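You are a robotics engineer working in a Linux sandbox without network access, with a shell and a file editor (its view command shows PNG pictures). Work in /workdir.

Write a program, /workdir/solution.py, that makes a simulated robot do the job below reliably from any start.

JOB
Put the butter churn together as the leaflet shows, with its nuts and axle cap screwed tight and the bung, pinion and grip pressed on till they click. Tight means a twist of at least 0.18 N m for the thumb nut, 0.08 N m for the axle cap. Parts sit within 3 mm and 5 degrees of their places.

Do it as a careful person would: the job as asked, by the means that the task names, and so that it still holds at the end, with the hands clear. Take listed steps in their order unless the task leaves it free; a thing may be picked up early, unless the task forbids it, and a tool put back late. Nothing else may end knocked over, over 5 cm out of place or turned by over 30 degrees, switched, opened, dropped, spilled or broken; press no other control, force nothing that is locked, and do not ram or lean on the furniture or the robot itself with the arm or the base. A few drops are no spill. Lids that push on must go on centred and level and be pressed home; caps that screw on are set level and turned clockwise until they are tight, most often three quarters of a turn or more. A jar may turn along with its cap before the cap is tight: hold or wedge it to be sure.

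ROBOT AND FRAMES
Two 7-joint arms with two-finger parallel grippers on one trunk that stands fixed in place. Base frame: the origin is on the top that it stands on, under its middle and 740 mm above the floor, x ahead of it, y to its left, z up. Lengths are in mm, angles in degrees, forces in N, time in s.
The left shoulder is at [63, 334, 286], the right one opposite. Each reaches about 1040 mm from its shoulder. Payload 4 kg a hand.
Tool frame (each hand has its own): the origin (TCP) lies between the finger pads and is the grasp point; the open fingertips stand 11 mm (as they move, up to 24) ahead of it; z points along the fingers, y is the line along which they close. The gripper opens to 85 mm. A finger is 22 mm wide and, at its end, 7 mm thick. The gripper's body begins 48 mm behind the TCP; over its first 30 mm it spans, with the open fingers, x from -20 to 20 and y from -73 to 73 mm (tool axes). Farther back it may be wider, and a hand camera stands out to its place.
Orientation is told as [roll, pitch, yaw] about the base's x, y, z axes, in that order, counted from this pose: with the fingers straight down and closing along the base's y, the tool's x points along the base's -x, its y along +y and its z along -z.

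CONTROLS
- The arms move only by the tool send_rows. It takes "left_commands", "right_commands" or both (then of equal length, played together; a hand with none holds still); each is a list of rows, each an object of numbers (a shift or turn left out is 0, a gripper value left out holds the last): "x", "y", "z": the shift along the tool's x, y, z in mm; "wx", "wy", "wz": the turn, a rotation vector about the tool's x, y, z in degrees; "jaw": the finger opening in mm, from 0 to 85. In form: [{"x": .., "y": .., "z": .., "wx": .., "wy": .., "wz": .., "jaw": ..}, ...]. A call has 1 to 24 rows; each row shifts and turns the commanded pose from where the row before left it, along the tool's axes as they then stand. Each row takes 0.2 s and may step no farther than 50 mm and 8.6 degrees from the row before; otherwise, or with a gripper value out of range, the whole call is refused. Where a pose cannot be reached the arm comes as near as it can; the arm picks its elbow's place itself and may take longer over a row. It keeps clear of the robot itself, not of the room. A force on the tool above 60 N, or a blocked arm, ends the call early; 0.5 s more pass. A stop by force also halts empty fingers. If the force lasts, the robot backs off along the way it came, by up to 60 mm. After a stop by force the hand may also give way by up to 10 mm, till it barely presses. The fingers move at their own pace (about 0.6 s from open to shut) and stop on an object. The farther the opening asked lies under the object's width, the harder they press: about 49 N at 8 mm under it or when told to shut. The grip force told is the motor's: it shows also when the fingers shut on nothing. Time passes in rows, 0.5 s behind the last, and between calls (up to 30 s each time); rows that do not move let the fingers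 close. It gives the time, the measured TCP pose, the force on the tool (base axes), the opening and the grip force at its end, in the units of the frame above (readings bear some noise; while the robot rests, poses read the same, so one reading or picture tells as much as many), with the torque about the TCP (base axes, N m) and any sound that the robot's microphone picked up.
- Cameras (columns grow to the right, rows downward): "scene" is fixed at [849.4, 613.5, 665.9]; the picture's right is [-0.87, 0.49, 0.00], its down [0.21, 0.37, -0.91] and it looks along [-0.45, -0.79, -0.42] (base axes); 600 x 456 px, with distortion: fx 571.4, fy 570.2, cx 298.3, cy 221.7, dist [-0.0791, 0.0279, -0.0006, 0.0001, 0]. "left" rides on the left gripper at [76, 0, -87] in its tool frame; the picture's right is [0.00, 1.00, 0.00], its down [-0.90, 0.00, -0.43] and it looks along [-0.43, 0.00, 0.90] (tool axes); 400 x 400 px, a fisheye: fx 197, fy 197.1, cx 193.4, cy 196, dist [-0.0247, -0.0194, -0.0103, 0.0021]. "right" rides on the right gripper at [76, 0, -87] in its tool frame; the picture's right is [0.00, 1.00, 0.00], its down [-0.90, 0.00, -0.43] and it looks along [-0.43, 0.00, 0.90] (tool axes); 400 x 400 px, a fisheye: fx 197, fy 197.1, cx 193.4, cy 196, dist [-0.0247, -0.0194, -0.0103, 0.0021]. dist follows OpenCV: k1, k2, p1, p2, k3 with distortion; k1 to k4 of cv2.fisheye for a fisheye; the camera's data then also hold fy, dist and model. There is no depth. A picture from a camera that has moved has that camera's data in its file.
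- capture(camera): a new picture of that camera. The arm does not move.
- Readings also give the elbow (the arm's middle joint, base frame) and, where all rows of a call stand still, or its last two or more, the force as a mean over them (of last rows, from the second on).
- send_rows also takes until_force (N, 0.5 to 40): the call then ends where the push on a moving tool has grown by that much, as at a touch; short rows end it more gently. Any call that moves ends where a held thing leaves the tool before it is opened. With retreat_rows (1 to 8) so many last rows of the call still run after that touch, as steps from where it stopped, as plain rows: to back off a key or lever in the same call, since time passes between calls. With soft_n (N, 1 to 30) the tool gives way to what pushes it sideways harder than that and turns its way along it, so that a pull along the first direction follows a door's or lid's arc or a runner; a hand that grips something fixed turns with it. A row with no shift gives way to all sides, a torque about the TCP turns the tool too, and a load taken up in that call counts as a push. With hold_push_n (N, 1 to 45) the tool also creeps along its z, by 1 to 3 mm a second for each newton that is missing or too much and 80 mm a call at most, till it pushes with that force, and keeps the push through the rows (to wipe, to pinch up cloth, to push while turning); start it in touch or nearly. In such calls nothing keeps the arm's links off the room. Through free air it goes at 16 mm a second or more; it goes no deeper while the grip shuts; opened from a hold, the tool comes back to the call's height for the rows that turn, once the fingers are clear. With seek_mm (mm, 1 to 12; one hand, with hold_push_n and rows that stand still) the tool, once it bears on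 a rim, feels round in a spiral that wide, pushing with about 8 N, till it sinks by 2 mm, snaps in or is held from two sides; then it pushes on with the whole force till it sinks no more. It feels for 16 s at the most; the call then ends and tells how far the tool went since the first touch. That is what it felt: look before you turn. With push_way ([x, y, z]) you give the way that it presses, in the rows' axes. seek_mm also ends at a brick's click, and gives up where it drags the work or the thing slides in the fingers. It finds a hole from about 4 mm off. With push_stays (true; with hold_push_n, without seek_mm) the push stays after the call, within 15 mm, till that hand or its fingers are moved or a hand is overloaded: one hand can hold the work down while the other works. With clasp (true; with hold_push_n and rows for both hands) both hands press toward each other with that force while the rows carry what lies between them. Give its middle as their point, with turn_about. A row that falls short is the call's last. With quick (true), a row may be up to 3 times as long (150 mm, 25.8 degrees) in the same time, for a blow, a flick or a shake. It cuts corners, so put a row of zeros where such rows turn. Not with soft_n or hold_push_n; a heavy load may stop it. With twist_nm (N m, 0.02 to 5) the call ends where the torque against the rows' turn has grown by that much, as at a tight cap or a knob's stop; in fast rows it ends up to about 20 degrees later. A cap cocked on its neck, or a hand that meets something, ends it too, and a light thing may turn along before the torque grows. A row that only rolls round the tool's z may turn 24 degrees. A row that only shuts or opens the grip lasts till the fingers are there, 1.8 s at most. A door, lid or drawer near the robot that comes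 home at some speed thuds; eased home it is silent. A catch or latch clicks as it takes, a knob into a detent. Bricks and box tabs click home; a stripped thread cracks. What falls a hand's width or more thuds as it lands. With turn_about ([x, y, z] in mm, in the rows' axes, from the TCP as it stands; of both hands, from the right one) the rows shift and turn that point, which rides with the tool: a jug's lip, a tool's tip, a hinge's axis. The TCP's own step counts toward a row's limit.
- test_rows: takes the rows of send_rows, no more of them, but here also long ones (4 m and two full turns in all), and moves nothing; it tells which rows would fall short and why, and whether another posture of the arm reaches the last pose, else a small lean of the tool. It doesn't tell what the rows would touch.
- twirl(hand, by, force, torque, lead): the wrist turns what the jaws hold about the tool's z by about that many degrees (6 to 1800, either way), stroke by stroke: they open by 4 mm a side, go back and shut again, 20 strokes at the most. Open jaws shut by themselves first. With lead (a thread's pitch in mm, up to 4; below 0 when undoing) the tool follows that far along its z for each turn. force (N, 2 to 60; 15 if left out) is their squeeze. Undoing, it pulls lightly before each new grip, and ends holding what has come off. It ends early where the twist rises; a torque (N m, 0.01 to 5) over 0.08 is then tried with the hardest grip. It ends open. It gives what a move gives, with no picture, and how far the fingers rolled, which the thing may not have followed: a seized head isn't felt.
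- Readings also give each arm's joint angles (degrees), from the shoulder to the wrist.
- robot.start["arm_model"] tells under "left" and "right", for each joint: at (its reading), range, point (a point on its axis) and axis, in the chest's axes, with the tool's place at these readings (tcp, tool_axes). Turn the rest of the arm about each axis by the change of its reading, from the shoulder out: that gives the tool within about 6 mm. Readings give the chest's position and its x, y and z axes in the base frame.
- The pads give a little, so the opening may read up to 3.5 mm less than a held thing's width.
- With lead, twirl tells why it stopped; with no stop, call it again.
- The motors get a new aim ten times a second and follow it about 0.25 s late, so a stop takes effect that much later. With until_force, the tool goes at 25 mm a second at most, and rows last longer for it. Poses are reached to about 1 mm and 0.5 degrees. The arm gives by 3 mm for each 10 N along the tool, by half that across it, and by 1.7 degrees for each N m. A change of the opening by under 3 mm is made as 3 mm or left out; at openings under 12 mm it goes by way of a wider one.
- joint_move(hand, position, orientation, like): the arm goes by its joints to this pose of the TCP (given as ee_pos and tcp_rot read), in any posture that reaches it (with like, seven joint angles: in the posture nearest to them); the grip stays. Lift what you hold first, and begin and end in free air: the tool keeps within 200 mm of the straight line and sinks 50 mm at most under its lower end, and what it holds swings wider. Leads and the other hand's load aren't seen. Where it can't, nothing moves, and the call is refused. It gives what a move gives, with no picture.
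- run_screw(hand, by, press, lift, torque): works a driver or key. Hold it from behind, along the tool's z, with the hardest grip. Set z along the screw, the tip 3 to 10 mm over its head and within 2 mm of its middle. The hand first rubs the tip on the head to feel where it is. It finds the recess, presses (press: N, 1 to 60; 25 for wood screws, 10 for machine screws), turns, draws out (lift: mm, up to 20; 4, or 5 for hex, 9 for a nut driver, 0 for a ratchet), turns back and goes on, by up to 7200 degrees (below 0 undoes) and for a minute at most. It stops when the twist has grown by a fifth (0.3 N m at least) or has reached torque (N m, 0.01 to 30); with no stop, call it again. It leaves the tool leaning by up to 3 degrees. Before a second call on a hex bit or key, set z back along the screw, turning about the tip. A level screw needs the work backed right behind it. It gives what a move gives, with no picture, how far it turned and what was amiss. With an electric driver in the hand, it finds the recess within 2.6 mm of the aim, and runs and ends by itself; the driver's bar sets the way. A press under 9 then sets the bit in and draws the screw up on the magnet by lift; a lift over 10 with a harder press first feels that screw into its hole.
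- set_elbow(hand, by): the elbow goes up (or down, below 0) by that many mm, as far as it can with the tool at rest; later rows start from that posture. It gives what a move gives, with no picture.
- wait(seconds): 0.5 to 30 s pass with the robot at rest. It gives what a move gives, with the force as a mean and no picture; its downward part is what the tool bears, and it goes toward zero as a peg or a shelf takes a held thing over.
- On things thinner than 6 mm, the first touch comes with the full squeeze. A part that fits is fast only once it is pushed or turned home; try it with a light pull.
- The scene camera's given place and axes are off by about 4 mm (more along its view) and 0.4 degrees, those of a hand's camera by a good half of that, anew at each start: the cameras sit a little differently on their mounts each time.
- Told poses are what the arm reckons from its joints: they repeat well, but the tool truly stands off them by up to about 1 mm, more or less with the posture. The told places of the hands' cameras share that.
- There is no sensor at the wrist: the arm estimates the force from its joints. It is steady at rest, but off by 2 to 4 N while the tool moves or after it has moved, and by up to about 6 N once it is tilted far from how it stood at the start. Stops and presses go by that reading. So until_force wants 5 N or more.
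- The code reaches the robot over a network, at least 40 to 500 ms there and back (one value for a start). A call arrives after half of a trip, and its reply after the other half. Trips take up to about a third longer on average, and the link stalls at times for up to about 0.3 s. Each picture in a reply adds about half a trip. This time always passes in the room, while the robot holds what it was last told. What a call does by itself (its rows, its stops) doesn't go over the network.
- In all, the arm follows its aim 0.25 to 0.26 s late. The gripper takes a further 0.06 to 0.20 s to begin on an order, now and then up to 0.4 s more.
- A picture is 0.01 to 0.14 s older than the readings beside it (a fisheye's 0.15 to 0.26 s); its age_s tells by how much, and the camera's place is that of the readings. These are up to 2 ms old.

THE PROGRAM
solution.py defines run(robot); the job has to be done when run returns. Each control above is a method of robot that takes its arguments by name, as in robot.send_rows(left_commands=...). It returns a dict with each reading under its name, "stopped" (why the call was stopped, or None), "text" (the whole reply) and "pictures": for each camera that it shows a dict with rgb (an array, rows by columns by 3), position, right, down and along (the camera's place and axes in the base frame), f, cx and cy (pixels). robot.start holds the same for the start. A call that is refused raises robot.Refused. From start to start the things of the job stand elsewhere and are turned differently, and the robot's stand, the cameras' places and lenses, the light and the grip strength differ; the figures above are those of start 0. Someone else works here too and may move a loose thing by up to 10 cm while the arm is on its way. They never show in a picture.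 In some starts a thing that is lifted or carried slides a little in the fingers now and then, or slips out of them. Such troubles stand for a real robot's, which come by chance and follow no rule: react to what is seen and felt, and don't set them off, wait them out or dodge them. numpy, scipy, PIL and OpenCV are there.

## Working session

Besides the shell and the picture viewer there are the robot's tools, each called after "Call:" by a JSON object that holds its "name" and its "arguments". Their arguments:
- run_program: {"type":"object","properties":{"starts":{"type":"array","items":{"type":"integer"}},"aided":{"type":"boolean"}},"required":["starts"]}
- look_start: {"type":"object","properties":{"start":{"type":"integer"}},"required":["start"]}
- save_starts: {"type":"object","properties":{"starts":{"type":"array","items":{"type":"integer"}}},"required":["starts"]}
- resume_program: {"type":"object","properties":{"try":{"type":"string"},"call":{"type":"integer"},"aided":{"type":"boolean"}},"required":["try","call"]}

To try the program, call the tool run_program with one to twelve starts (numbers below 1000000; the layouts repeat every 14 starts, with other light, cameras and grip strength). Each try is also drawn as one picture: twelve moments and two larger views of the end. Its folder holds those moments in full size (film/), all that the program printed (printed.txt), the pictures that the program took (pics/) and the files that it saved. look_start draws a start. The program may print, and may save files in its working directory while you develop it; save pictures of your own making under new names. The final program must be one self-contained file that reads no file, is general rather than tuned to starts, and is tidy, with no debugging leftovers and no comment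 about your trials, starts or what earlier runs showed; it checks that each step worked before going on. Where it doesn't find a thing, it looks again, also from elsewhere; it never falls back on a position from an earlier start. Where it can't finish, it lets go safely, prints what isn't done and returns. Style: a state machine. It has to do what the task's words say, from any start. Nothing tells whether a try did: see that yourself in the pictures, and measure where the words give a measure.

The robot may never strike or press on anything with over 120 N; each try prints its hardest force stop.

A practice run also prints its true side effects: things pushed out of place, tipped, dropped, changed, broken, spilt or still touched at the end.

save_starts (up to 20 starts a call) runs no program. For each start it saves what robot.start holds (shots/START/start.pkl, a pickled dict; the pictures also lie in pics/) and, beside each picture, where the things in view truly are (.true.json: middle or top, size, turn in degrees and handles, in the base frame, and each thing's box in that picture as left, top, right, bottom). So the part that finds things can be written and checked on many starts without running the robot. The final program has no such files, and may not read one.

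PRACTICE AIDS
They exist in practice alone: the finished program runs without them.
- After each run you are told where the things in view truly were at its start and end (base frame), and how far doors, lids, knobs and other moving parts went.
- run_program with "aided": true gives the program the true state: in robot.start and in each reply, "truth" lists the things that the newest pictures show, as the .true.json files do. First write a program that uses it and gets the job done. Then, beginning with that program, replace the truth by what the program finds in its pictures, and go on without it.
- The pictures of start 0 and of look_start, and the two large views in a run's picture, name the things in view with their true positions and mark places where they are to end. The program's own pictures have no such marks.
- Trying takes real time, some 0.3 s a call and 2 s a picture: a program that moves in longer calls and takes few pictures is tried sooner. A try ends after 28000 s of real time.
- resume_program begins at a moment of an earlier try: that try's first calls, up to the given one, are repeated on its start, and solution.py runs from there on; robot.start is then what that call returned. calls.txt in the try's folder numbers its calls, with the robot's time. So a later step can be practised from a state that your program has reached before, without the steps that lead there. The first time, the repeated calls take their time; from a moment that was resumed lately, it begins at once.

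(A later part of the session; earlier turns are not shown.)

```bash
cd /workdir && cat dev/src/30_search.py dev/src/40_arm.py
```

```text
# ---------------------------------------------------------------- finding by colour

# Colours as the middle and spread of (log red/green, log blue/green), counted from the table's own colour.
COLOURS = {
    "table": (-0.01, 0.01, 0.03, 0.035), "cream": (0.105, -0.04, 0.035, 0.04), "pale": (0.14, -0.18, 0.05, 0.05),
    "wood": (0.28, -0.26, 0.07, 0.1), "brass": (0.29, -0.75, 0.1, 0.22), "red": (0.95, 0.04, 0.28, 0.1),
    "blue": (-0.28, 0.55, 0.14, 0.17), "grey": (0.065, 0.1, 0.035, 0.04),
}
# For each part: its colour, the height at which that shows, and the turns to try.
LOOKS = {
    "base": ("cream", 18, range(-48, 49, 6)), "rack": ("wood", 10, range(-60, 61, 5)),
    "bridge": ("red", 9, range(-180, 180, 6)), "wheel": ("red", 9, (0,)), "lid": ("wood", 11, (0,)),
    "nut": ("brass", 11, (0,)), "pinion": ("steel", 13, (0,)), "cap": ("black", 11, (0,)),
    "grip": ("wood", 26, (0,)), "bung": ("blue", 12, (0,)), "bush": ("brass", 12, (0,)),
}
TABLE = ((0, 460), (-735, 70))
CELL = 2.0


def colour_shares(sight):
    """For each colour, how well each pixel has it."""
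    logs = np.log(cv2.GaussianBlur(sight.rgb, (0, 0), 0.7) + 6)
    tints = np.dstack([logs[..., 0] - logs[..., 1], logs[..., 2] - logs[..., 1], logs[..., 1]])
    spots = sight.pixels(box(np.arange(100, 450, 7), np.arange(-720, 0, 7), (0,)))[None]
    tints -= np.median(sight.sample(tints, spots)[sight.sample(sight.clear, spots) > 0.9], axis=0)
    likely = {name: (1 + (((tints[..., 0] - u) / du) ** 2 + ((tints[..., 1] - v) / dv) ** 2) / 6) ** -4
              for name, (u, v, du, dv) in COLOURS.items()}
    shares = {name: value / (sum(likely.values()) + 0.003) for name, value in likely.items()}
    shares["wood"] += shares["pale"]
    dark = np.clip((-0.25 - tints[..., 2]) / 0.25, 0, 1)
    shares["black"], shares["steel"] = shares["grey"] * dark, shares["grey"] * (1 - 0.8 * dark)
    return shares


def from_above(sights, points, read):
    """Blends what `read(sight, pixels)` gives for the points (rows, columns, 3), trusting steep views most.
    Also tells how well each point is in view, from 0 to 1."""
    total = weights = 0
    for sight in sights:
        pixels, rays = sight.pixels(points), sight.eye - points
        weight = sight.sample(sight.clear, pixels) * (rays[..., 2] / np.linalg.norm(rays, axis=2)).clip(0) ** 6
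        total, weights = total + weight * read(sight, pixels), weights + weight
    return total / (weights + 0.01), np.minimum(weights * 20, 1)


def ground(area, border, z):
    xs, ys = (np.arange(low - border * CELL, high + border * CELL, CELL) for low, high in area)
    return box(xs, ys, (z,)).reshape(len(xs), len(ys), 3)


def peaks(scores, border, count=4):
    found = np.argwhere((scores == ndimage.maximum_filter(scores, 11))[border:-border, border:-border]) + border
    return sorted(map(tuple, found), key=lambda peak: -scores[peak])[:count]


def search(sights, kind, area=TABLE, foot=0.0, yaw=None):
    """The places in an area where a part's colour has the part's shape, as (score, body), best first."""
    if kind == "jar":
        return search_jar(sights, area)
    colour, height, yaws = LOOKS[kind]
    yaws = yaws if yaw is None else (yaw,)
    for sight in sights:
        sight.shares = sight.shares or colour_shares(sight)
    border = int((radius_of(kind) + 12) / CELL)
    points = ground(area, border, foot + height)
    share, known = from_above(sights, points, lambda sight, pixels: sight.sample(sight.shares[colour], pixels))
    scores = []
    for tried in yaws:
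        inner, outer = (cv2.filter2D(share * known, -1, mask) / cv2.filter2D(known, -1, mask).clip(0.6 * mask.sum())
                        for mask in footprint(kind, tried, border))
        scores.append(inner - outer)
    best, choice = np.max(scores, axis=0), np.argmax(scores, axis=0)
    found = [(best[peak], standing(kind, level(points[peak], foot), yaws[choice[peak]])) for peak in peaks(best, border)]
    if yaw is None and kind in ("lid", "wheel"):
        for _, body in found:
            face_mark(sights, body)
    if yaw is None and kind == "bridge":  # Its arms are nearly alike: only its edges tell which is the short one.
        found = [(score, standing(kind, body.origin, body.yaw + third)) for score, body in found for third in (0, 120, -120)]
    return found


def search_jar(sights, area):
    """The glass has little colour, so this looks for the circle of its rim."""
    def edge_ways(sight, pixels):
        tones = cv2.GaussianBlur(sight.sample(sight.tones, pixels), (0, 0), 0.8)
        slope = (np.gradient(tones, axis=0) + 1j * np.gradient(tones, axis=1)) ** 2
        return slope.sum(2) / (abs(slope).sum(2) + 4)

    rim = SHAPES["jar"][0]
    border = int((rim.radius + 6) / CELL)
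    points = ground(area, border, rim.high)
    ways, _ = from_above(sights, points, edge_ways)
    steps = np.arange(-border, border + 1) * CELL
    offsets = steps[:, None] + 1j * steps
    ring = np.exp(-0.5 * ((abs(offsets) - rim.radius + 1) / 2) ** 2)
    ring = ring * np.exp(2j * np.angle(offsets)) / ring.sum()
    scores = 2 * (cv2.filter2D(ways.real, -1, ring.real) + cv2.filter2D(ways.imag, -1, ring.imag))
    return [(scores[peak], standing("jar", level(points[peak]))) for peak in peaks(scores, border)]


def footprint(kind, yaw, half):
    """Masks of a part's footprint and of a band round it."""
    steps = np.arange(-half, half + 1) * CELL
    points = box(steps, steps, (0,)) @ turn(0, 0, yaw)
    solids = [solid for solid in SHAPES[kind] if solid.shows]
    outside = np.min([solid.outside(points) for solid in solids], axis=0).reshape(len(steps), -1)
    return np.float32(outside < -1), np.float32((outside > 5) & (outside < 11))


def face_mark(sights, body):
    """Turns the lid to where its filler neck shows, or the wheel to where its crank pin shows."""
    def roughness(sight, pixels):
        return np.linalg.norm(np.gradient(sight.sample(sight.tones, pixels), axis=1), axis=2)

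    mark = body.solids[2]
    spokes = np.array([level((mark.x, mark.y), mark.high) + (mark.radius + step) * unit(angle)
                       for angle in range(0, 360, 30) for step in np.arange(-5, 2.1)])
    yaws = np.arange(-180, 180, 3.0)
    points = np.array([body.origin + spokes @ turn(0, 0, yaw).T for yaw in yaws]).reshape(12 * len(yaws), -1, 3)
    rough, _ = from_above(sights, points, roughness)
    body.axes = turn(0, 0, yaws[np.argmax(np.sqrt(rough.sum(1)).reshape(len(yaws), -1).sum(1))])


def measure(sights, body, scene, reach=8.0):
    """Fits a standing part that is within reach of where it is believed to be. Returns the share of its edges seen."""
    turned = body.kind in ("base", "rack", "bridge", "lid", "wheel")
    sweep(sights, body, scene, {"x": (reach, reach / 8), "y": (reach, reach / 8), **({"yaw": (6, 1.5)} if turned else {})})
    shown, count = fit(sights, {body: {"x": 3, "y": 3, "swell": 0.2, **({"yaw": 4} if turned else {})}}, scene)[0]
    return shown if count >= 12 else 0.0


# ---------------------------------------------------------------- arms

CRUISE = 215.0  # Whatever hangs no lower than this passes over everything on the table.
ROW_KEYS = ("x", "y", "z", "wx", "wy", "wz")


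class Trouble(Exception):
    """A step did not go as it should."""


@dataclass(frozen=True)
class Pose:
    """A place of the TCP. The heading is the way from it to the hand's camera; the lean tips the wrist that way."""
    point: np.ndarray
    heading: float
    lean: float = 0.0

    @property
    def axes(self):
        return turn(0, 0, self.heading) @ turn(180, 0, 0) @ turn(0, -self.lean, 0)

    def moved(self, shift):
        return replace(self, point=self.point + shift)

    def at_least(self, z):
        return self.moved(UP * max(z - self.point[2], 0))


class Link:
    """Calls the robot, and keeps its newest readings and whether it heard a click."""

    def __init__(self, robot):
        self.robot, self.readings, self.clicked = robot, robot.start, False

    def call(self, control, **arguments):
        try:
            reply = getattr(self.robot, control)(**arguments)
        except self.robot.Refused as refusal:
            raise Trouble(f"{control} was refused: {refusal}") from refusal
        if control != "capture":
            self.readings = reply
            heard = [line for line in reply["text"].splitlines() if line.startswith("heard")]
            self.clicked |= any(word in line for line in heard for word in ("snap", "click"))
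        return reply


class Arm:
    """One arm, with the part that it holds. `hold` is that part's origin and axes in the tool's frame."""

    def __init__(self, link, hand):
        self.link, self.hand = link, hand
        self.side = 1 if hand == "left" else -1
        self.shoulder = np.array([60.0, 330.0 * self.side, 286.0])
        self.mount = np.zeros(6)
        self.part = self.hold = None

    def read(self, name):
        return np.array(self.link.readings[f"{self.hand}_{name}"], float)

    @property
    def point(self):
        return self.read("ee_pos")

    @property
    def axes(self):
        return Rotation.from_euler("xyz", self.read("tcp_rot"), degrees=True).as_matrix() @ turn(0, 180, 0)

    @property
    def opening(self):
        return float(self.read("grip_width"))

    @property
    def pose(self):
        about = self.azimuth(self.point) - self.side * self.read("joint angles")[6]
        heading = about + wrap(bearing(self.axes[:, 1]) + 90 - about)
        return Pose(self.point, heading, -float(np.degrees(np.arcsin(self.axes[2, 0]))))

    def azimuth(self, point):
        return bearing(point - self.shoulder)

    def around(self, azimuth, radius, z):
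        return level(self.shoulder, z) + radius * unit(azimuth)

    def reaches(self, pose):
        wrist = pose.point - 309 * pose.axes[:, 2]
        roll = pose.heading - self.azimuth(pose.point)
        return 246 < np.linalg.norm(wrist - self.shoulder) < 735 and abs(roll) < 135

    def send(self, rows, **options):
        """Plays rows, and tells whether they ended early. Only a stop that was asked for is no trouble."""
        for first in range(0, len(rows), 24):
            stopped = self.link.call("send_rows", **{f"{self.hand}_commands": rows[first:first + 24]}, **options)["stopped"]
            if self.part:
                self.part.origin, self.part.axes = self.point + self.axes @ self.hold[0], self.axes @ self.hold[1]
                if self.opening < 2:
                    raise Trouble(f"the {self.part.kind} is no longer between the fingers")
            if stopped and not options:
                raise Trouble(stopped)
            if stopped:
                return True
        return False

    def follow(self, poses, gain=1.0, jaw=None, **options):
        rows, point, axes = [], self.point, self.axes
        for pose in poses:
            step = np.r_[(pose.point - point) @ axes, Rotation.from_matrix(axes.T @ pose.axes).as_rotvec(degrees=True)]
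            rows.append({**dict(zip(ROW_KEYS, (gain * step).tolist())), **({} if jaw is None else {"jaw": jaw})})
            point, axes = pose.point, pose.axes
        return self.send(rows, **options)

    def way(self, start, end, pace=35.0, curved=False):
        """Poses from start to end, along a line or curved round the arm's own column."""
        ends = np.array([(*pose.point, self.azimuth(pose.point), span(pose.point, self.shoulder), pose.heading, pose.lean)
                         for pose in (start, end)])
        change = ends[1] - ends[0]
        swing = np.radians(change[3]) * ends[:, 4].max()
        length = np.linalg.norm((change[2], change[4], swing) if curved else change[:3])
        count = int(max(length / pace, np.hypot(*change[5:]) / 7.5)) + 1
        return [Pose(self.around(row[3], row[4], row[2]) if curved else row[:3], row[5], row[6])
                for row in np.linspace(*ends, count + 1)[1:]]

    def go(self, goal, pace=35.0, **options):
        return self.follow(self.way(self.pose, goal, pace), **options)

    def rise(self, height, pace=35.0):
        self.go(self.pose.moved(UP * height), pace)

    def travel(self, goal, jaw=None):
        """Goes up, over everything, and down to the goal."""
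        hang = self.point[2] - self.part.origin[2] if self.part else fingertip(0)
        start = self.pose
        up, over = start.at_least(CRUISE + hang), goal.at_least(CRUISE + hang)
        self.follow(self.way(start, up) + self.way(up, over, curved=True), jaw=jaw)
        self.follow(self.way(self.pose, over) + self.way(over, goal, 25))

    def settle(self, goal, within=0.4):
        """Creeps up on a pose till the readings agree with it."""
        for _ in range(7):
            miss = goal.point - self.point
            askew = np.degrees(Rotation.from_matrix(self.axes.T @ goal.axes).magnitude())
            if np.hypot(*miss[:2]) < within and abs(miss[2]) < 2 * within and askew < within:
                return
            self.go(goal, 20, gain=0.6 if np.linalg.norm(miss) < 2.5 else 1.0)
        if np.linalg.norm(goal.point - self.point) > 3:
            raise Trouble(f"the {self.hand} hand does not get to {goal.point.round()}")

    def lower(self, depth, pace=2.5, force=7.0):
        """Goes straight down, and tells whether it touched something."""
        count = int(depth / pace) + 1
        return self.send([dict(zip(ROW_KEYS, (-UP @ self.axes * depth / count).tolist()))] * count, until_force=force)

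    def push(self, force, rows=({},) * 5, **options):
        """Bears straight down with a force."""
        self.send(list(rows), hold_push_n=force, push_way=(-UP @ self.axes).tolist(), **options)

    def jaw(self, opening):
        self.send([{"jaw": opening}])

    def take_hold(self, part, axes):
        self.part, self.hold = part, ((part.origin - self.point) @ axes, axes.T @ part.axes)

    def let_go(self, opening):
        self.part = None
        self.jaw(opening)

    def pose_for(self, origin, heading):
        """The pose that stands the held part upright at a place."""
        pose = Pose(origin, heading, -float(np.degrees(np.arcsin(self.hold[1][0, 2]))))
        return pose.moved(-pose.axes @ self.hold[0])

    def look(self):
        self.send([{}])
        picture = self.link.call("capture", camera=self.hand)["pictures"][self.hand]
        return Sight(picture, self.point, self.axes, self.opening, self.mount)
```

```bash
cd /workdir && cat dev/src/50_plan.py; cat dev/hooks.py dev/build.py
```

```text
# ---------------------------------------------------------------- grasps and steps

@dataclass(frozen=True)
class Grasp:
    """How a part is held: the fingertips' height over its foot, the width they meet, how wide they open for it,
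    and where they grip, counted along and across the heading. A keyed part is gripped square to its front."""
    tips: float
    width: float
    opening: float
    spot: tuple = (0.0, 0.0)
    keyed: bool = False

    def pose(self, origin, heading, lean=0.0):
        pad = origin + turn(0, 0, heading) @ level(self.spot, self.tips + 8)
        pose = Pose(pad, heading, lean)
        return pose.moved(-pose.axes[:, 2] * (fingertip(self.width) - 8))


GRASPS = {
    "jar": Grasp(67, 5.2, 25, spot=(0, 46.3)), "dasher": Grasp(127, 7.5, 25), "lid": Grasp(12.5, 23.9, 40, keyed=True),
    "bung": Grasp(10, 20.8, 35), "pillar": Grasp(105, 17.9, 33), "bridge": Grasp(2, 16.1, 32, spot=(-30, 0), keyed=True),
    "bush": Grasp(12, 22.1, 36), "nut": Grasp(3.5, 28, 42), "pinion": Grasp(11.5, 19.5, 34),
    "wheel": Grasp(10.2, 22.1, 34, keyed=True), "cap": Grasp(6, 23.1, 38), "grip": Grasp(20, 19.5, 35),
}


@dataclass(frozen=True)
class Step:
    """A step of the leaflet: a part goes onto a spot of another. The heights are those of its foot where it first
    meets the churn, where it comes to rest, and where it is home after pressing or screwing."""
    kind: str
    onto: str
    spot: tuple
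    meets: float
    rests: float
    home: float
    pressed: bool = False
    torque: float = 0.0
    leans: tuple = (0,)
    heading: float = 0.0


MIDDLE = (0.0, 0.0)
LEAFLET = (
    Step("jar", "base", MIDDLE, 25, 20, 20),
    Step("dasher", "jar", MIDDLE, 115, 26, 26, leans=(0, 6, 12)),
    Step("lid", "dasher", MIDDLE, 175, 109, 109),
    Step("bung", "lid", FILLER, 129, 129, 122, pressed=True, leans=(0, 5, 10)),
    Step("pillar", "base", REAR_ROD, 192, 20, 20, leans=(12,)),
    Step("pillar", "base", LEFT_ROD, 163, 20, 20, leans=(0, 6, 12)),
    Step("pillar", "base", RIGHT_ROD, 163, 20, 20, leans=(0, 6, 12)),
    Step("bridge", "base", MIDDLE, 192, 140, 140),
    Step("bush", "dasher", MIDDLE, 175, 140, 140, leans=(0, 5, 10)),
    Step("nut", "base", LEFT_ROD, 163, 157, 150, torque=0.3),
    Step("nut", "base", RIGHT_ROD, 163, 157, 150, torque=0.3),
    Step("pinion", "base", MIDDLE, 175, 160, 159, pressed=True),
    Step("wheel", "base", REAR_ROD, 192, 159, 159),
    Step("cap", "base", REAR_ROD, 192, 183, 178, torque=0.16),
    Step("grip", "wheel", CRANK_PIN, 183, 168, 167, pressed=True, heading=-50),
)
IN_RACK = {"dasher": ((RACK_DASHER,), 10), "bung": ((RACK_BUNG,), 11), "pillar": (RACK_PILLARS, 10), "bush": ((RACK_BUSH,), 11)}
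WITH_PLAY = ("jar", "dasher", "lid", "bung", "wheel", "grip")
COLUMNS = [Body("column", np.array([60.0, y, 0.0]), np.eye(3), (Drum(56, 0, 400),)) for y in (-330, 330)]


def hand_points(opening):
    """Points all over the underside of the hand, in the tool's frame."""
    tip, half = fingertip(opening), opening / 2
    slabs = [((-11, 11), (half, half + 7), tip), ((-11, 11), (half, half + 11), tip - 19),
             ((-14, 14), (half, half + 19), tip - 35), ((-20, 20), (0, half + 30), tip - 46), ((-20, 20), (0, 68), -48),
             ((45, 102), (0, 24), -66)]
    points = [box(*(np.linspace(low, high, 2 + int((high - low) / 8)) for low, high in sides), (z,)) for *sides, z in slabs]
    points += [[level(radius * unit(angle), z) for angle in range(0, 181, 10)]
               for radius, z in ((28, -80), (40, -84), (42, -112), (47, -140), (47, -175))]
    points = np.vstack(points)
    return np.vstack([points, points * (1, -1, 1)])


def plan_grasp(arm, part, obstacles, leans):
    """The pose with the most room from which to take a part, with its cost, or None."""
    grasp, outward = GRASPS[part.kind], arm.azimuth(part.origin)
    hand = hand_points(grasp.opening)
    headings = [outward + wrap(part.yaw - outward)] if grasp.keyed else outward + np.arange(-120, 121, 10)
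    best = None
    for heading, lean in itertools.product(headings, leans):
        pose = grasp.pose(part.origin, heading, lean)
        room = min(body.clearance(pose.point + hand @ pose.axes.T).min() for body in obstacles + COLUMNS)
        cost = 2 * max(12 - room, 0) + 0.02 * abs(heading - outward) + 0.5 * abs(lean)
        if arm.reaches(pose) and room > 4 and (best is None or cost < best[0]):
            best = cost, pose
    return best


def free_spot(part, obstacles):
    """A place on the table near the part that has room all round."""
    spots = box(np.arange(200, 431, 10), np.arange(-680, -119, 10), (0,))
    room = np.min([body.clearance(spots) - (55 if body.top > 60 else 0) for body in obstacles], axis=0)
    room -= radius_of(part.kind)
    return spots[np.argmax(np.minimum(room, 32) - 0.02 * np.linalg.norm(spots - part.origin, axis=1))]


def pull_needed(base, arm):
    """How far the base has to come forward for the arm to work upright over the rear rod and the crank pin."""
    for pull in range(0, 49):
        rod, pin = (span(base.at(np.add(REAR_ROD, (pull, aside))), arm.shoulder) for aside in (0, CRANK_PIN[1]))
        if rod >= 134 and pin >= 120:
            break
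    return pull


# ================================================================ DEV HOOKS (not in the final program)
import pickle as _pk, time as _time
np.set_printoptions(precision=1, suppress=True, linewidth=220)
_LOG = open('log.txt', 'w'); _REC = []; _J = [None]; _TRUTH = [[]]; _STATE = ['']
_NAMES = ['axle cap', 'bearing bush', 'churn base', 'churn jar', 'churn lid', 'crank grip', 'filler bung', 'gear bridge', 'gear wheel', 'paddle dasher', 'pillar', 'pinion', 'thumb nut']
def _log(*a): print(*a, file=_LOG, flush=True)
def _now(): return _J[0].link.readings.get('time', 0)
def _true(body):
    best = None
    for t in _TRUTH[0]:
        if t['name'] in _NAMES and t['name'].split()[-1] == body.kind:
            a = t['yaw'] - 90
            o = level(t['centre'], t['foot_top_z'][0]) + {'base': 10, 'bridge': 15}.get(body.kind, 0) * unit(a)
            if best is None or np.linalg.norm(o - body.origin) < np.linalg.norm(best[0] - body.origin): best = o, a, t['tilt']
    if best is None: return f'{body.kind} {body.origin} y{body.yaw:.1f}'
    return f'{body.kind} {body.origin} y{body.yaw:.1f} ERR {body.origin - best[0]}' + (f' dy{wrap(body.yaw - best[1]):.1f}' if body.kind in ('base', 'bridge', 'lid', 'wheel') else '') + (f' TILT {best[2]}' if best[2] else '')
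_call = Link.call
def _call2(self, control, **k):
    r = _call(self, control, **k)
    if control == 'capture':
        _TRUTH[0] = r.get('truth', [])
    else:
        a = _J[0].arm; rows = k.get('left_commands') or k.get('right_commands') or []
        extra = [x.split('the force on the tool changed')[0] for x in r['text'].split('\n') if not x.startswith(('time', 'left_', 'right_', 'chest', 'left joints', 'right joints'))]
        opts = {q: v for q, v in k.items() if not q.endswith('commands') and q not in ('push_way', 'turn_about', 'hand')}
        p = a.pose
        _log(f"      . {r['time']} {control[:5]}{len(rows)} {opts or ''} {a.point} h{p.heading:.1f} l{p.lean:.1f} F{a.read('ft_force')} w{a.opening}", *extra)
    return r
Link.call = _call2
_look = Arm.look
def _look2(self):
    s = _look(self); j = _J[0]
    _REC.append(dict(tag=_STATE[0], kind=j.step.kind if j.steps else '', time=_now(), hand=self.hand, pic=s.picture, truth=_TRUTH[0], pos=s.tool_origin, rot=s.tool_axes, w=self.opening, mount=self.mount.copy(),
                     scene=[(b.kind, b.origin.copy(), b.axes.copy()) for b in j.scene()], held=self.part and (self.part.kind, self.part.origin.copy(), self.part.axes.copy()), left=len(j.steps)))
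    _log(f'    look #{len(_REC) - 1}', _true(self.part) if self.part else '')
    return s
Arm.look = _look2
_fit = fit
def fit(sights, bodies, *a, **k):
    before = [b.origin.copy() for b in bodies]
    r = _fit(sights, bodies, *a, **k)
    for b, o, (s, n) in zip(bodies, before, r): _log(f'    fit {s:.2f}/{n} moved {b.origin - o}', _true(b))
    if k.get('mount_spread'): _log('    mount', np.round(sights[0].mount, 2).tolist())
    return r
_search = search
def search(sights, kind, *a):
    r = _search(sights, kind, *a); _log('    search', kind, [f'{s:.2f}@{b.origin[0]:.0f},{b.origin[1]:.0f}' for s, b in r]); return r
def _wrap(name):
    f = getattr(Job, name)
    def g(self):
        _STATE[0] = name; t = _time.process_time()
        _log(f'{name} {self.step.kind if self.steps else ""} t={_now()}')
        try: return f(self)
        except Trouble as e:
            _log(f'  TROUBLE in {name}: {e}'); raise
        finally:
            if _time.process_time() - t > 3: _log(f'  cpu {_time.process_time() - t:.1f}')
    g.__name__ = name; setattr(Job, name, g)
for _n in STATES: _wrap(_n)
def run(robot):
    _J[0] = Job(robot)
    try:
        _J[0].run()
        for t in robot.capture(camera='scene').get('truth', []):
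            if t['name'] in _NAMES: _log('FINAL', t['name'].split()[-1], *t['centre'][:2], t['foot_top_z'][0], t['yaw'], t['tilt'])
    finally:
        _log('END', _now(), 'left', len(_J[0].steps)); _pk.dump(_REC, open('data.pkl', 'wb'))
import glob,sys,re
src='\n\n'.join(open(f).read().rstrip('\n')+'\n' for f in sorted(glob.glob('/workdir/dev/src/*.py')))
if 'final' not in sys.argv:
    job=open('/workdir/dev/src/60_job.py').read()
    names=set(re.findall(r'    def (\w+)\(self\):',job))-{'run','step','base','look_round','heading'}
    states=sorted(n for n in names if re.search(r'self\.'+n+r'\b(?!\()',job) and not re.search(r'@property\n    def '+n+r'\(',job))
    src+=f'\n\nSTATES = {states}\n'+open('/workdir/dev/hooks.py').read()
    for a in sys.argv[1:]: src+='\n'+open(a).read()
open('/workdir/solution.py','w').write(src)
compile(src,'solution.py','exec'); print(len(src.splitlines()),'lines', states if 'final' not in sys.argv else '')
```

```bash
cd /workdir && cat dev/src/60_job.py
```

```text
# ---------------------------------------------------------------- the job

# The least colour score and the least share of edges with which a part counts as found.
EVIDENCE = {"base": (0.45, 0.3), "rack": (0.42, 0.35), "bridge": (0.55, 0.35), "wheel": (0.6, 0.35), "lid": (0.6, 0.42),
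            "nut": (0.55, 0.3), "pinion": (0.62, 0.3), "cap": (0.52, 0.3), "grip": (0.6, 0.3), "bung": (0.5, 0.3),
            "bush": (0.45, 0.3), "jar": (0.0, 0.37)}
PARKED = {"left": Pose(np.array([330.0, 130.0, 330.0]), -35), "right": Pose(np.array([250.0, -620.0, 330.0]), -55)}
LOOKOUTS = {
    "right": [Pose(np.array(point, float), heading) for point, heading in (
        ((161, -520, 290), -62), ((272, -367, 290), -65), ((272, -367, 290), -10), ((272, -367, 290), 45), ((245, -185, 290), 38))],
    "left": [Pose(np.array([190.0, -150.0, 280.0]), heading) for heading in (-60, 0, 40)],
}
MOUNT_SPREAD = (3, 3, 3, 0.3, 0.3, 0.3)
TRIES = 6


def area_round(point, reach):
    return tuple((middle - reach, middle + reach) for middle in point[:2])


class Job:
    """The state machine. Each state is a method that returns the next one."""

    def __init__(self, robot):
        self.link = Link(robot)
        self.left, self.right = Arm(self.link, "left"), Arm(self.link, "right")
        self.arm = self.left
        self.steps = list(LEAFLET)
        self.loose, self.churn = [], {}
        self.part, self.clearing, self.troubles = None, False, 0

    def run(self):
        state = self.survey
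        while state:
            try:
                state = state()
            except Trouble as trouble:
                print(f"{state.__name__}: {trouble}")
                self.troubles += 1
                state = self.recover if self.troubles < TRIES + 3 else None

    @property
    def step(self):
        return self.steps[0]

    @property
    def base(self):
        return self.churn["base"]

    def scene(self, without=None):
        return [body for body in (*self.loose, *self.churn.values()) if body is not without]

    def use(self, arm):
        """Gets the other arm out of the way."""
        if arm is not self.arm:
            self.arm.travel(PARKED[self.arm.hand])
            self.arm = arm

    # ------------------------------------------------------------ seeing

    def look_round(self):
        sights = []
        for pose in LOOKOUTS[self.arm.hand]:
            self.arm.travel(pose)
            sights.append(self.arm.look())
        return sights

    def locate(self, kind, sights, area=TABLE, foot=0.0, yaw=None):
        """Adds the likeliest part of a kind that is not yet known to the loose parts, and returns it."""
        least_score, least_shown = EVIDENCE[kind]
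        found = []
        for score, body in search(sights, kind, area, foot, yaw):
            taken = any(other.clearance(body.at(MIDDLE, 1)[None])[0] < 4 for other in self.scene() if not foot)
            if score > least_score and not taken:
                shown = measure(sights, body, self.scene())
                if shown > least_shown:
                    found.append((score + 2 * shown, body))
        if found:
            self.loose.append(max(found, key=lambda entry: entry[0])[1])
            return self.loose[-1]
        return None

    def fill_rack(self, rack):
        for kind, (spots, foot) in IN_RACK.items():
            self.loose += [standing(kind, rack.at(spot, foot), rack.yaw) for spot in spots]

    def calibrate(self, sights):
        """Learns how the camera sits on the hand from parts that are seen from several sides."""
        marks = [body for body in self.scene() if body.kind in ("base", "wheel", "bridge")]
        for _ in range(2):
            fit(sights, {body: {"x": 5, "y": 5, "yaw": 3, "swell": 0.3} for body in marks}, self.scene(),
                mount_spread=MOUNT_SPREAD)

    def track(self, sights, reach=4.0):
        """Measures the base anew. What stands on it goes with it."""
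        origin, axes = self.base.origin, self.base.axes
        held = [self.arm.part] if self.arm.part else []
        shown = measure(sights, self.base, self.scene() + held, reach)
        if shown < 0.2:
            self.base.origin, self.base.axes = origin, axes
            raise Trouble("the base is not where it was")
        for body in self.churn.values():
            if body is not self.base:
                body.origin = self.base.origin + self.base.axes @ ((body.origin - origin) @ axes)
                body.axes = self.base.axes @ axes.T @ body.axes

    def confirm(self, part, sight):
        """Measures a loose part from close by."""
        if part.origin[2] > 5:
            return part if measure([sight], part, self.scene(), 5) > 0.25 else None
        self.loose.remove(part)
        return self.locate(part.kind, [sight], area_round(part.origin, 20), yaw=part.yaw)

    def target(self, z):
        return level(self.churn[self.step.onto].at(self.step.spot), z)

    # ------------------------------------------------------------ getting ready

    def survey(self):
        self.use(self.right)
        sights = self.look_round()
        self.loose = []
        base = self.locate("base", sights)
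        if not base:
            raise Trouble("the base is not to be seen")
        self.loose.remove(base)
        self.churn["base"] = base
        for kind in ("wheel", "bridge"):
            self.locate(kind, sights)
        self.arm.travel(Pose(level(base.origin, 240), base.yaw))
        sights.append(self.arm.look())
        self.calibrate(sights)
        for kind in ("rack", "lid", "nut", "nut", "pinion", "cap", "grip"):
            body = self.locate(kind, sights)
            if body and kind == "rack":
                self.fill_rack(body)
        return self.make_room

    def make_room(self):
        """The base stands too near the right arm's column. Parts that lie in its way forward are set aside."""
        pull = pull_needed(self.base, self.right)
        if pull <= 2:
            return self.next_step
        pulled = standing("base", self.base.at((pull + 3, 0)), self.base.yaw)
        for part in self.loose:
            if part.kind in GRASPS and pulled.clearance(part.origin[None])[0] < radius_of(part.kind) + 3:
                self.part, self.clearing = part, True
                return self.take
        return self.pull_base

    def pull_base(self):
        """Draws the base forward with shut fingers inside its ring."""
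        arm, forward = self.right, self.base.axes[:, 0]
        pull = pull_needed(self.base, arm)
        arm.travel(Pose(self.base.at((37, 0), 200), self.base.yaw, 15), jaw=0)
        self.track([arm.look()])
        above = Pose(self.base.at((37, 0), 190), self.base.yaw, 15)
        arm.settle(above, 1)
        arm.lower(130, 5)
        arm.settle(above.moved(-132 * UP), 1)
        if not arm.lower(18) or abs(arm.point[2] - 46) > 2.5:
            raise Trouble("the fingers did not get into the base's ring")
        start = arm.pose
        for _ in range(12):
            gone = (arm.point - start.point) @ forward
            if gone > pull + 6:
                break
            arm.go(start.moved(forward * min(gone + 10, pull + 8)), 4)
        arm.go(arm.pose.moved(4 * UP - 15 * forward), 6)
        self.base.origin = self.base.origin + forward * max(gone - 6, 0)
        arm.go(Pose(self.base.at((40, 0), 70), start.heading, 15))
        arm.travel(Pose(level(self.base.origin, 240), self.base.yaw), jaw=40)
        self.track([arm.look()], 10)
        return self.make_room

    # ------------------------------------------------------------ one step of the leaflet

    def next_step(self):
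        if not self.steps:
            return self.finish
        self.use(self.left if self.step.kind == "jar" else self.right)
        self.clearing = False
        parts = [part for part in self.loose if part.kind == self.step.kind]
        if not parts:
            return self.find
        plans = [(plan_grasp(self.arm, part, self.scene(part), self.step.leans), part) for part in parts]
        plans = [(plan[0], part) for plan, part in plans if plan]
        self.clearing = not plans
        self.part = min(plans, key=lambda entry: entry[0])[1] if plans else parts[0]
        return self.take

    def find(self):
        sights = self.look_round()
        if not self.arm.mount.any():
            self.calibrate(sights)
        if not self.locate(self.step.kind, sights):
            raise Trouble(f"the {self.step.kind} is not to be seen")
        return self.next_step

    def take(self):
        arm, part, grasp = self.arm, self.part, GRASPS[self.part.kind]
        plan = plan_grasp(arm, part, self.scene(part), (0, 8, 14, 20) if self.clearing else self.step.leans)
        if not plan:
            raise Trouble(f"there is no room to grip the {part.kind}")
        pose = plan[1]
        hover = part.top + 16 - part.origin[2] - grasp.tips
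        for height in (max(CRUISE - part.origin[2] - grasp.tips, hover), hover):
            if height > hover:
                arm.travel(pose.moved(height * UP), jaw=grasp.opening)
            else:
                arm.go(pose.moved(height * UP), 20)
            part = self.part = self.confirm(part, arm.look())
            if not part:
                raise Trouble("the part is not where it was")
            heading = pose.heading + wrap(part.yaw - pose.heading) if grasp.keyed else pose.heading
            pose = grasp.pose(part.origin, heading, pose.lean)
        arm.settle(pose.moved(hover * UP), 1)
        if arm.lower(hover - 2, 5, 9) and arm.point[2] > pose.point[2] + 4:
            raise Trouble(f"the fingers met something over the {part.kind}")
        arm.settle(pose, 0.6)
        arm.jaw(0)
        if abs(arm.opening - grasp.width) > 2.5:
            raise Trouble(f"the fingers read {arm.opening} mm on the {part.kind}")
        self.note_hold(part, grasp)
        self.loose.remove(part)
        arm.rise(45 if part.kind == "pillar" else 25, 8)
        return self.set_aside if self.clearing else self.carry_jar if part.kind == "jar" else self.carry

    def note_hold(self, part, grasp):
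        """The closing fingers centre the part between them, and square the bridge to them."""
        pose = self.arm.pose
        if part.kind == "bridge":
            part.axes = turn(0, 0, pose.heading)
        across = unit(pose.heading + 90)
        part.origin = part.origin + across * ((pose.point - part.origin) @ across - grasp.spot[1])
        self.arm.take_hold(part, pose.axes)

    def set_aside(self):
        arm, part = self.arm, self.arm.part
        spot = free_spot(part, self.scene())
        pose = arm.pose_for(spot + 8 * UP, arm.azimuth(spot))
        arm.travel(pose)
        arm.settle(pose, 1)
        arm.lower(14)
        arm.let_go(GRASPS[part.kind].opening)
        self.loose.append(standing(part.kind, level(part.origin), part.yaw))
        arm.rise(50)
        return self.make_room if len(self.steps) == len(LEAFLET) else self.next_step

    def heading(self):
        """The hand's heading that turns the held part as the leaflet shows."""
        twist = wrap(self.arm.pose.heading - self.arm.part.yaw) if GRASPS[self.step.kind].keyed else 0
        return self.base.yaw + self.step.heading + twist

    def carry_jar(self):
        """The jar goes in sideways, between the rear and the left rod."""
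        arm = self.arm
        gap = np.add(REAR_ROD, LEFT_ROD) / 2
        way_in = [self.base.at(gap + 75 * unit(121)[:2], 50), self.base.at(gap, 50), self.base.at(MIDDLE, 50)]
        corner = np.array([way_in[0][0], max(arm.part.origin[1], way_in[0][1]), 50])
        arm.go(arm.pose_for(level(arm.part.origin, 50), arm.pose.heading))
        for point in (corner, way_in[0]):
            arm.go(arm.pose_for(point, self.heading()), 25)
        arm.settle(arm.pose_for(way_in[0], self.heading()), 1)
        for point in way_in[1:]:
            if arm.go(arm.pose_for(point, self.heading()), 5, until_force=9):
                raise Trouble("the jar met a rod")
        return self.aim

    def carry(self):
        self.arm.travel(self.arm.pose_for(self.target(self.step.meets + 22), self.heading()))
        return self.aim

    def aim(self):
        """Measures the churn and the held part in one picture, and sets the part right over its place."""
        arm, step = self.arm, self.step
        sight = arm.look()
        self.track([sight])
        fit([sight], {arm.part: {"x": 1, "swell": 0.2}}, self.scene(), arm.axes)
        arm.take_hold(arm.part, arm.axes)
        over = arm.pose_for(self.target(step.meets + 4), self.heading())
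        arm.go(over, 10)
        arm.settle(over)
        return self.insert

    def insert(self):
        """Lowers the part till it rests. Where it catches on an edge, it is eased over it."""
        arm, step = self.arm, self.step
        for attempt in range(6):
            touched = arm.lower(arm.part.origin[2] - step.rests + 4)
            if arm.part.origin[2] < step.rests + 2:
                break
            if attempt == 0:
                arm.push(8)
            elif step.kind in ("bridge", "wheel") and attempt % 2:
                pivot = (arm.part.at(REAR_ROD if step.kind == "bridge" else MIDDLE) - arm.point) @ arm.axes
                swing = 0.4 if step.kind == "bridge" else 1.2
                arm.push(8, [{}] * 2 + [{"wz": swing * way} for way in [1] * 4 + [-1] * 8 + [1] * 4], turn_about=pivot.tolist())
            else:
                arm.push(8, seek_mm=1 + attempt / 2)
            if arm.part.origin[2] < step.rests + 2:
                break
        else:
            raise Trouble(f"the {step.kind} stays {arm.part.origin[2] - step.rests:.0f} mm too high")
        return self.press if step.pressed else self.screw if step.torque else self.release

    def bear_down(self, limit):
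        """Presses harder and harder till a click is heard or the fingers have sunk below a limit, then eases off."""
        arm = self.arm
        down = dict(zip(ROW_KEYS, (-1.5 * UP @ arm.axes).tolist()))
        start, sent, idle = arm.point[2], 0.0, arm.read("ft_force")[2]
        while not self.link.clicked and arm.read("ft_force")[2] - idle < 50 and arm.point[2] > limit:
            arm.send([down, {}])
            sent += 1.5
        arm.rise(max(sent - (start - arm.point[2]), 0), 5)

    def press(self):
        arm, step = self.arm, self.step
        self.bear_down(arm.point[2] - (arm.part.origin[2] - step.home) - 4)
        if not self.link.clicked:
            raise Trouble(f"the {step.kind} did not click")
        return self.release

    def screw(self):
        arm, step = self.arm, self.step
        arm.push(6)
        arm.part = None
        for _ in range(5):
            if self.link.call("twirl", hand=arm.hand, by=720, force=25, torque=step.torque, lead=1.25)["stopped"]:
                return self.release
        raise Trouble(f"the {step.kind} does not get tight")

    def release(self):
        arm, step = self.arm, self.step
        arm.let_go(GRASPS[step.kind].opening)
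        top = max(step.home + self.part.top - self.part.origin[2], step.meets if step.kind == "pillar" else 0)
        arm.rise(top + 22 + fingertip(arm.opening) - arm.point[2], 12)
        return self.check

    def check(self):
        """Looks whether the part sits at its place, and makes it part of the churn."""
        step, sight = self.step, self.arm.look()
        part = standing(step.kind, self.target(step.home), self.part.yaw if step.kind in WITH_PLAY else self.base.yaw)
        self.churn["newest"] = part
        self.track([sight])
        del self.churn["newest"]
        play = 1.5 if step.kind in WITH_PLAY else 0.3
        freedoms = {"x": play, "y": play, "z": 0.5 if step.kind == "dasher" else 3, "swell": 0.2,
                    **({"yaw": 3} if step.kind in ("lid", "wheel") else {})}
        shown, _ = fit([sight], {part: freedoms}, self.scene())[0]
        if shown < 0.2 or abs(part.origin[2] - step.home) > 3:
            raise Trouble(f"the {step.kind} is not seen at its place")
        if step.kind in WITH_PLAY:
            self.churn[step.kind] = part
        else:
            self.base.solids += tuple(solid.shifted(*step.spot, step.home) for solid in part.solids)
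        self.steps.pop(0)
        self.troubles, self.link.clicked = 0, False
        return self.next_step

    # ------------------------------------------------------------ trouble and the end

    def recover(self):
        arm = self.arm
        if self.troubles >= TRIES or arm.part and arm.opening > 2:
            return self.finish
        arm.let_go(40)
        arm.go(arm.pose.at_least(CRUISE + 25))
        return self.next_step if "base" in self.churn else self.survey

    def finish(self):
        self.arm.let_go(45)
        self.arm.travel(PARKED[self.arm.hand])
        if self.steps:
            print("not done:", ", ".join(step.kind for step in self.steps))
        return None


def run(robot):
    Job(robot).run()
```

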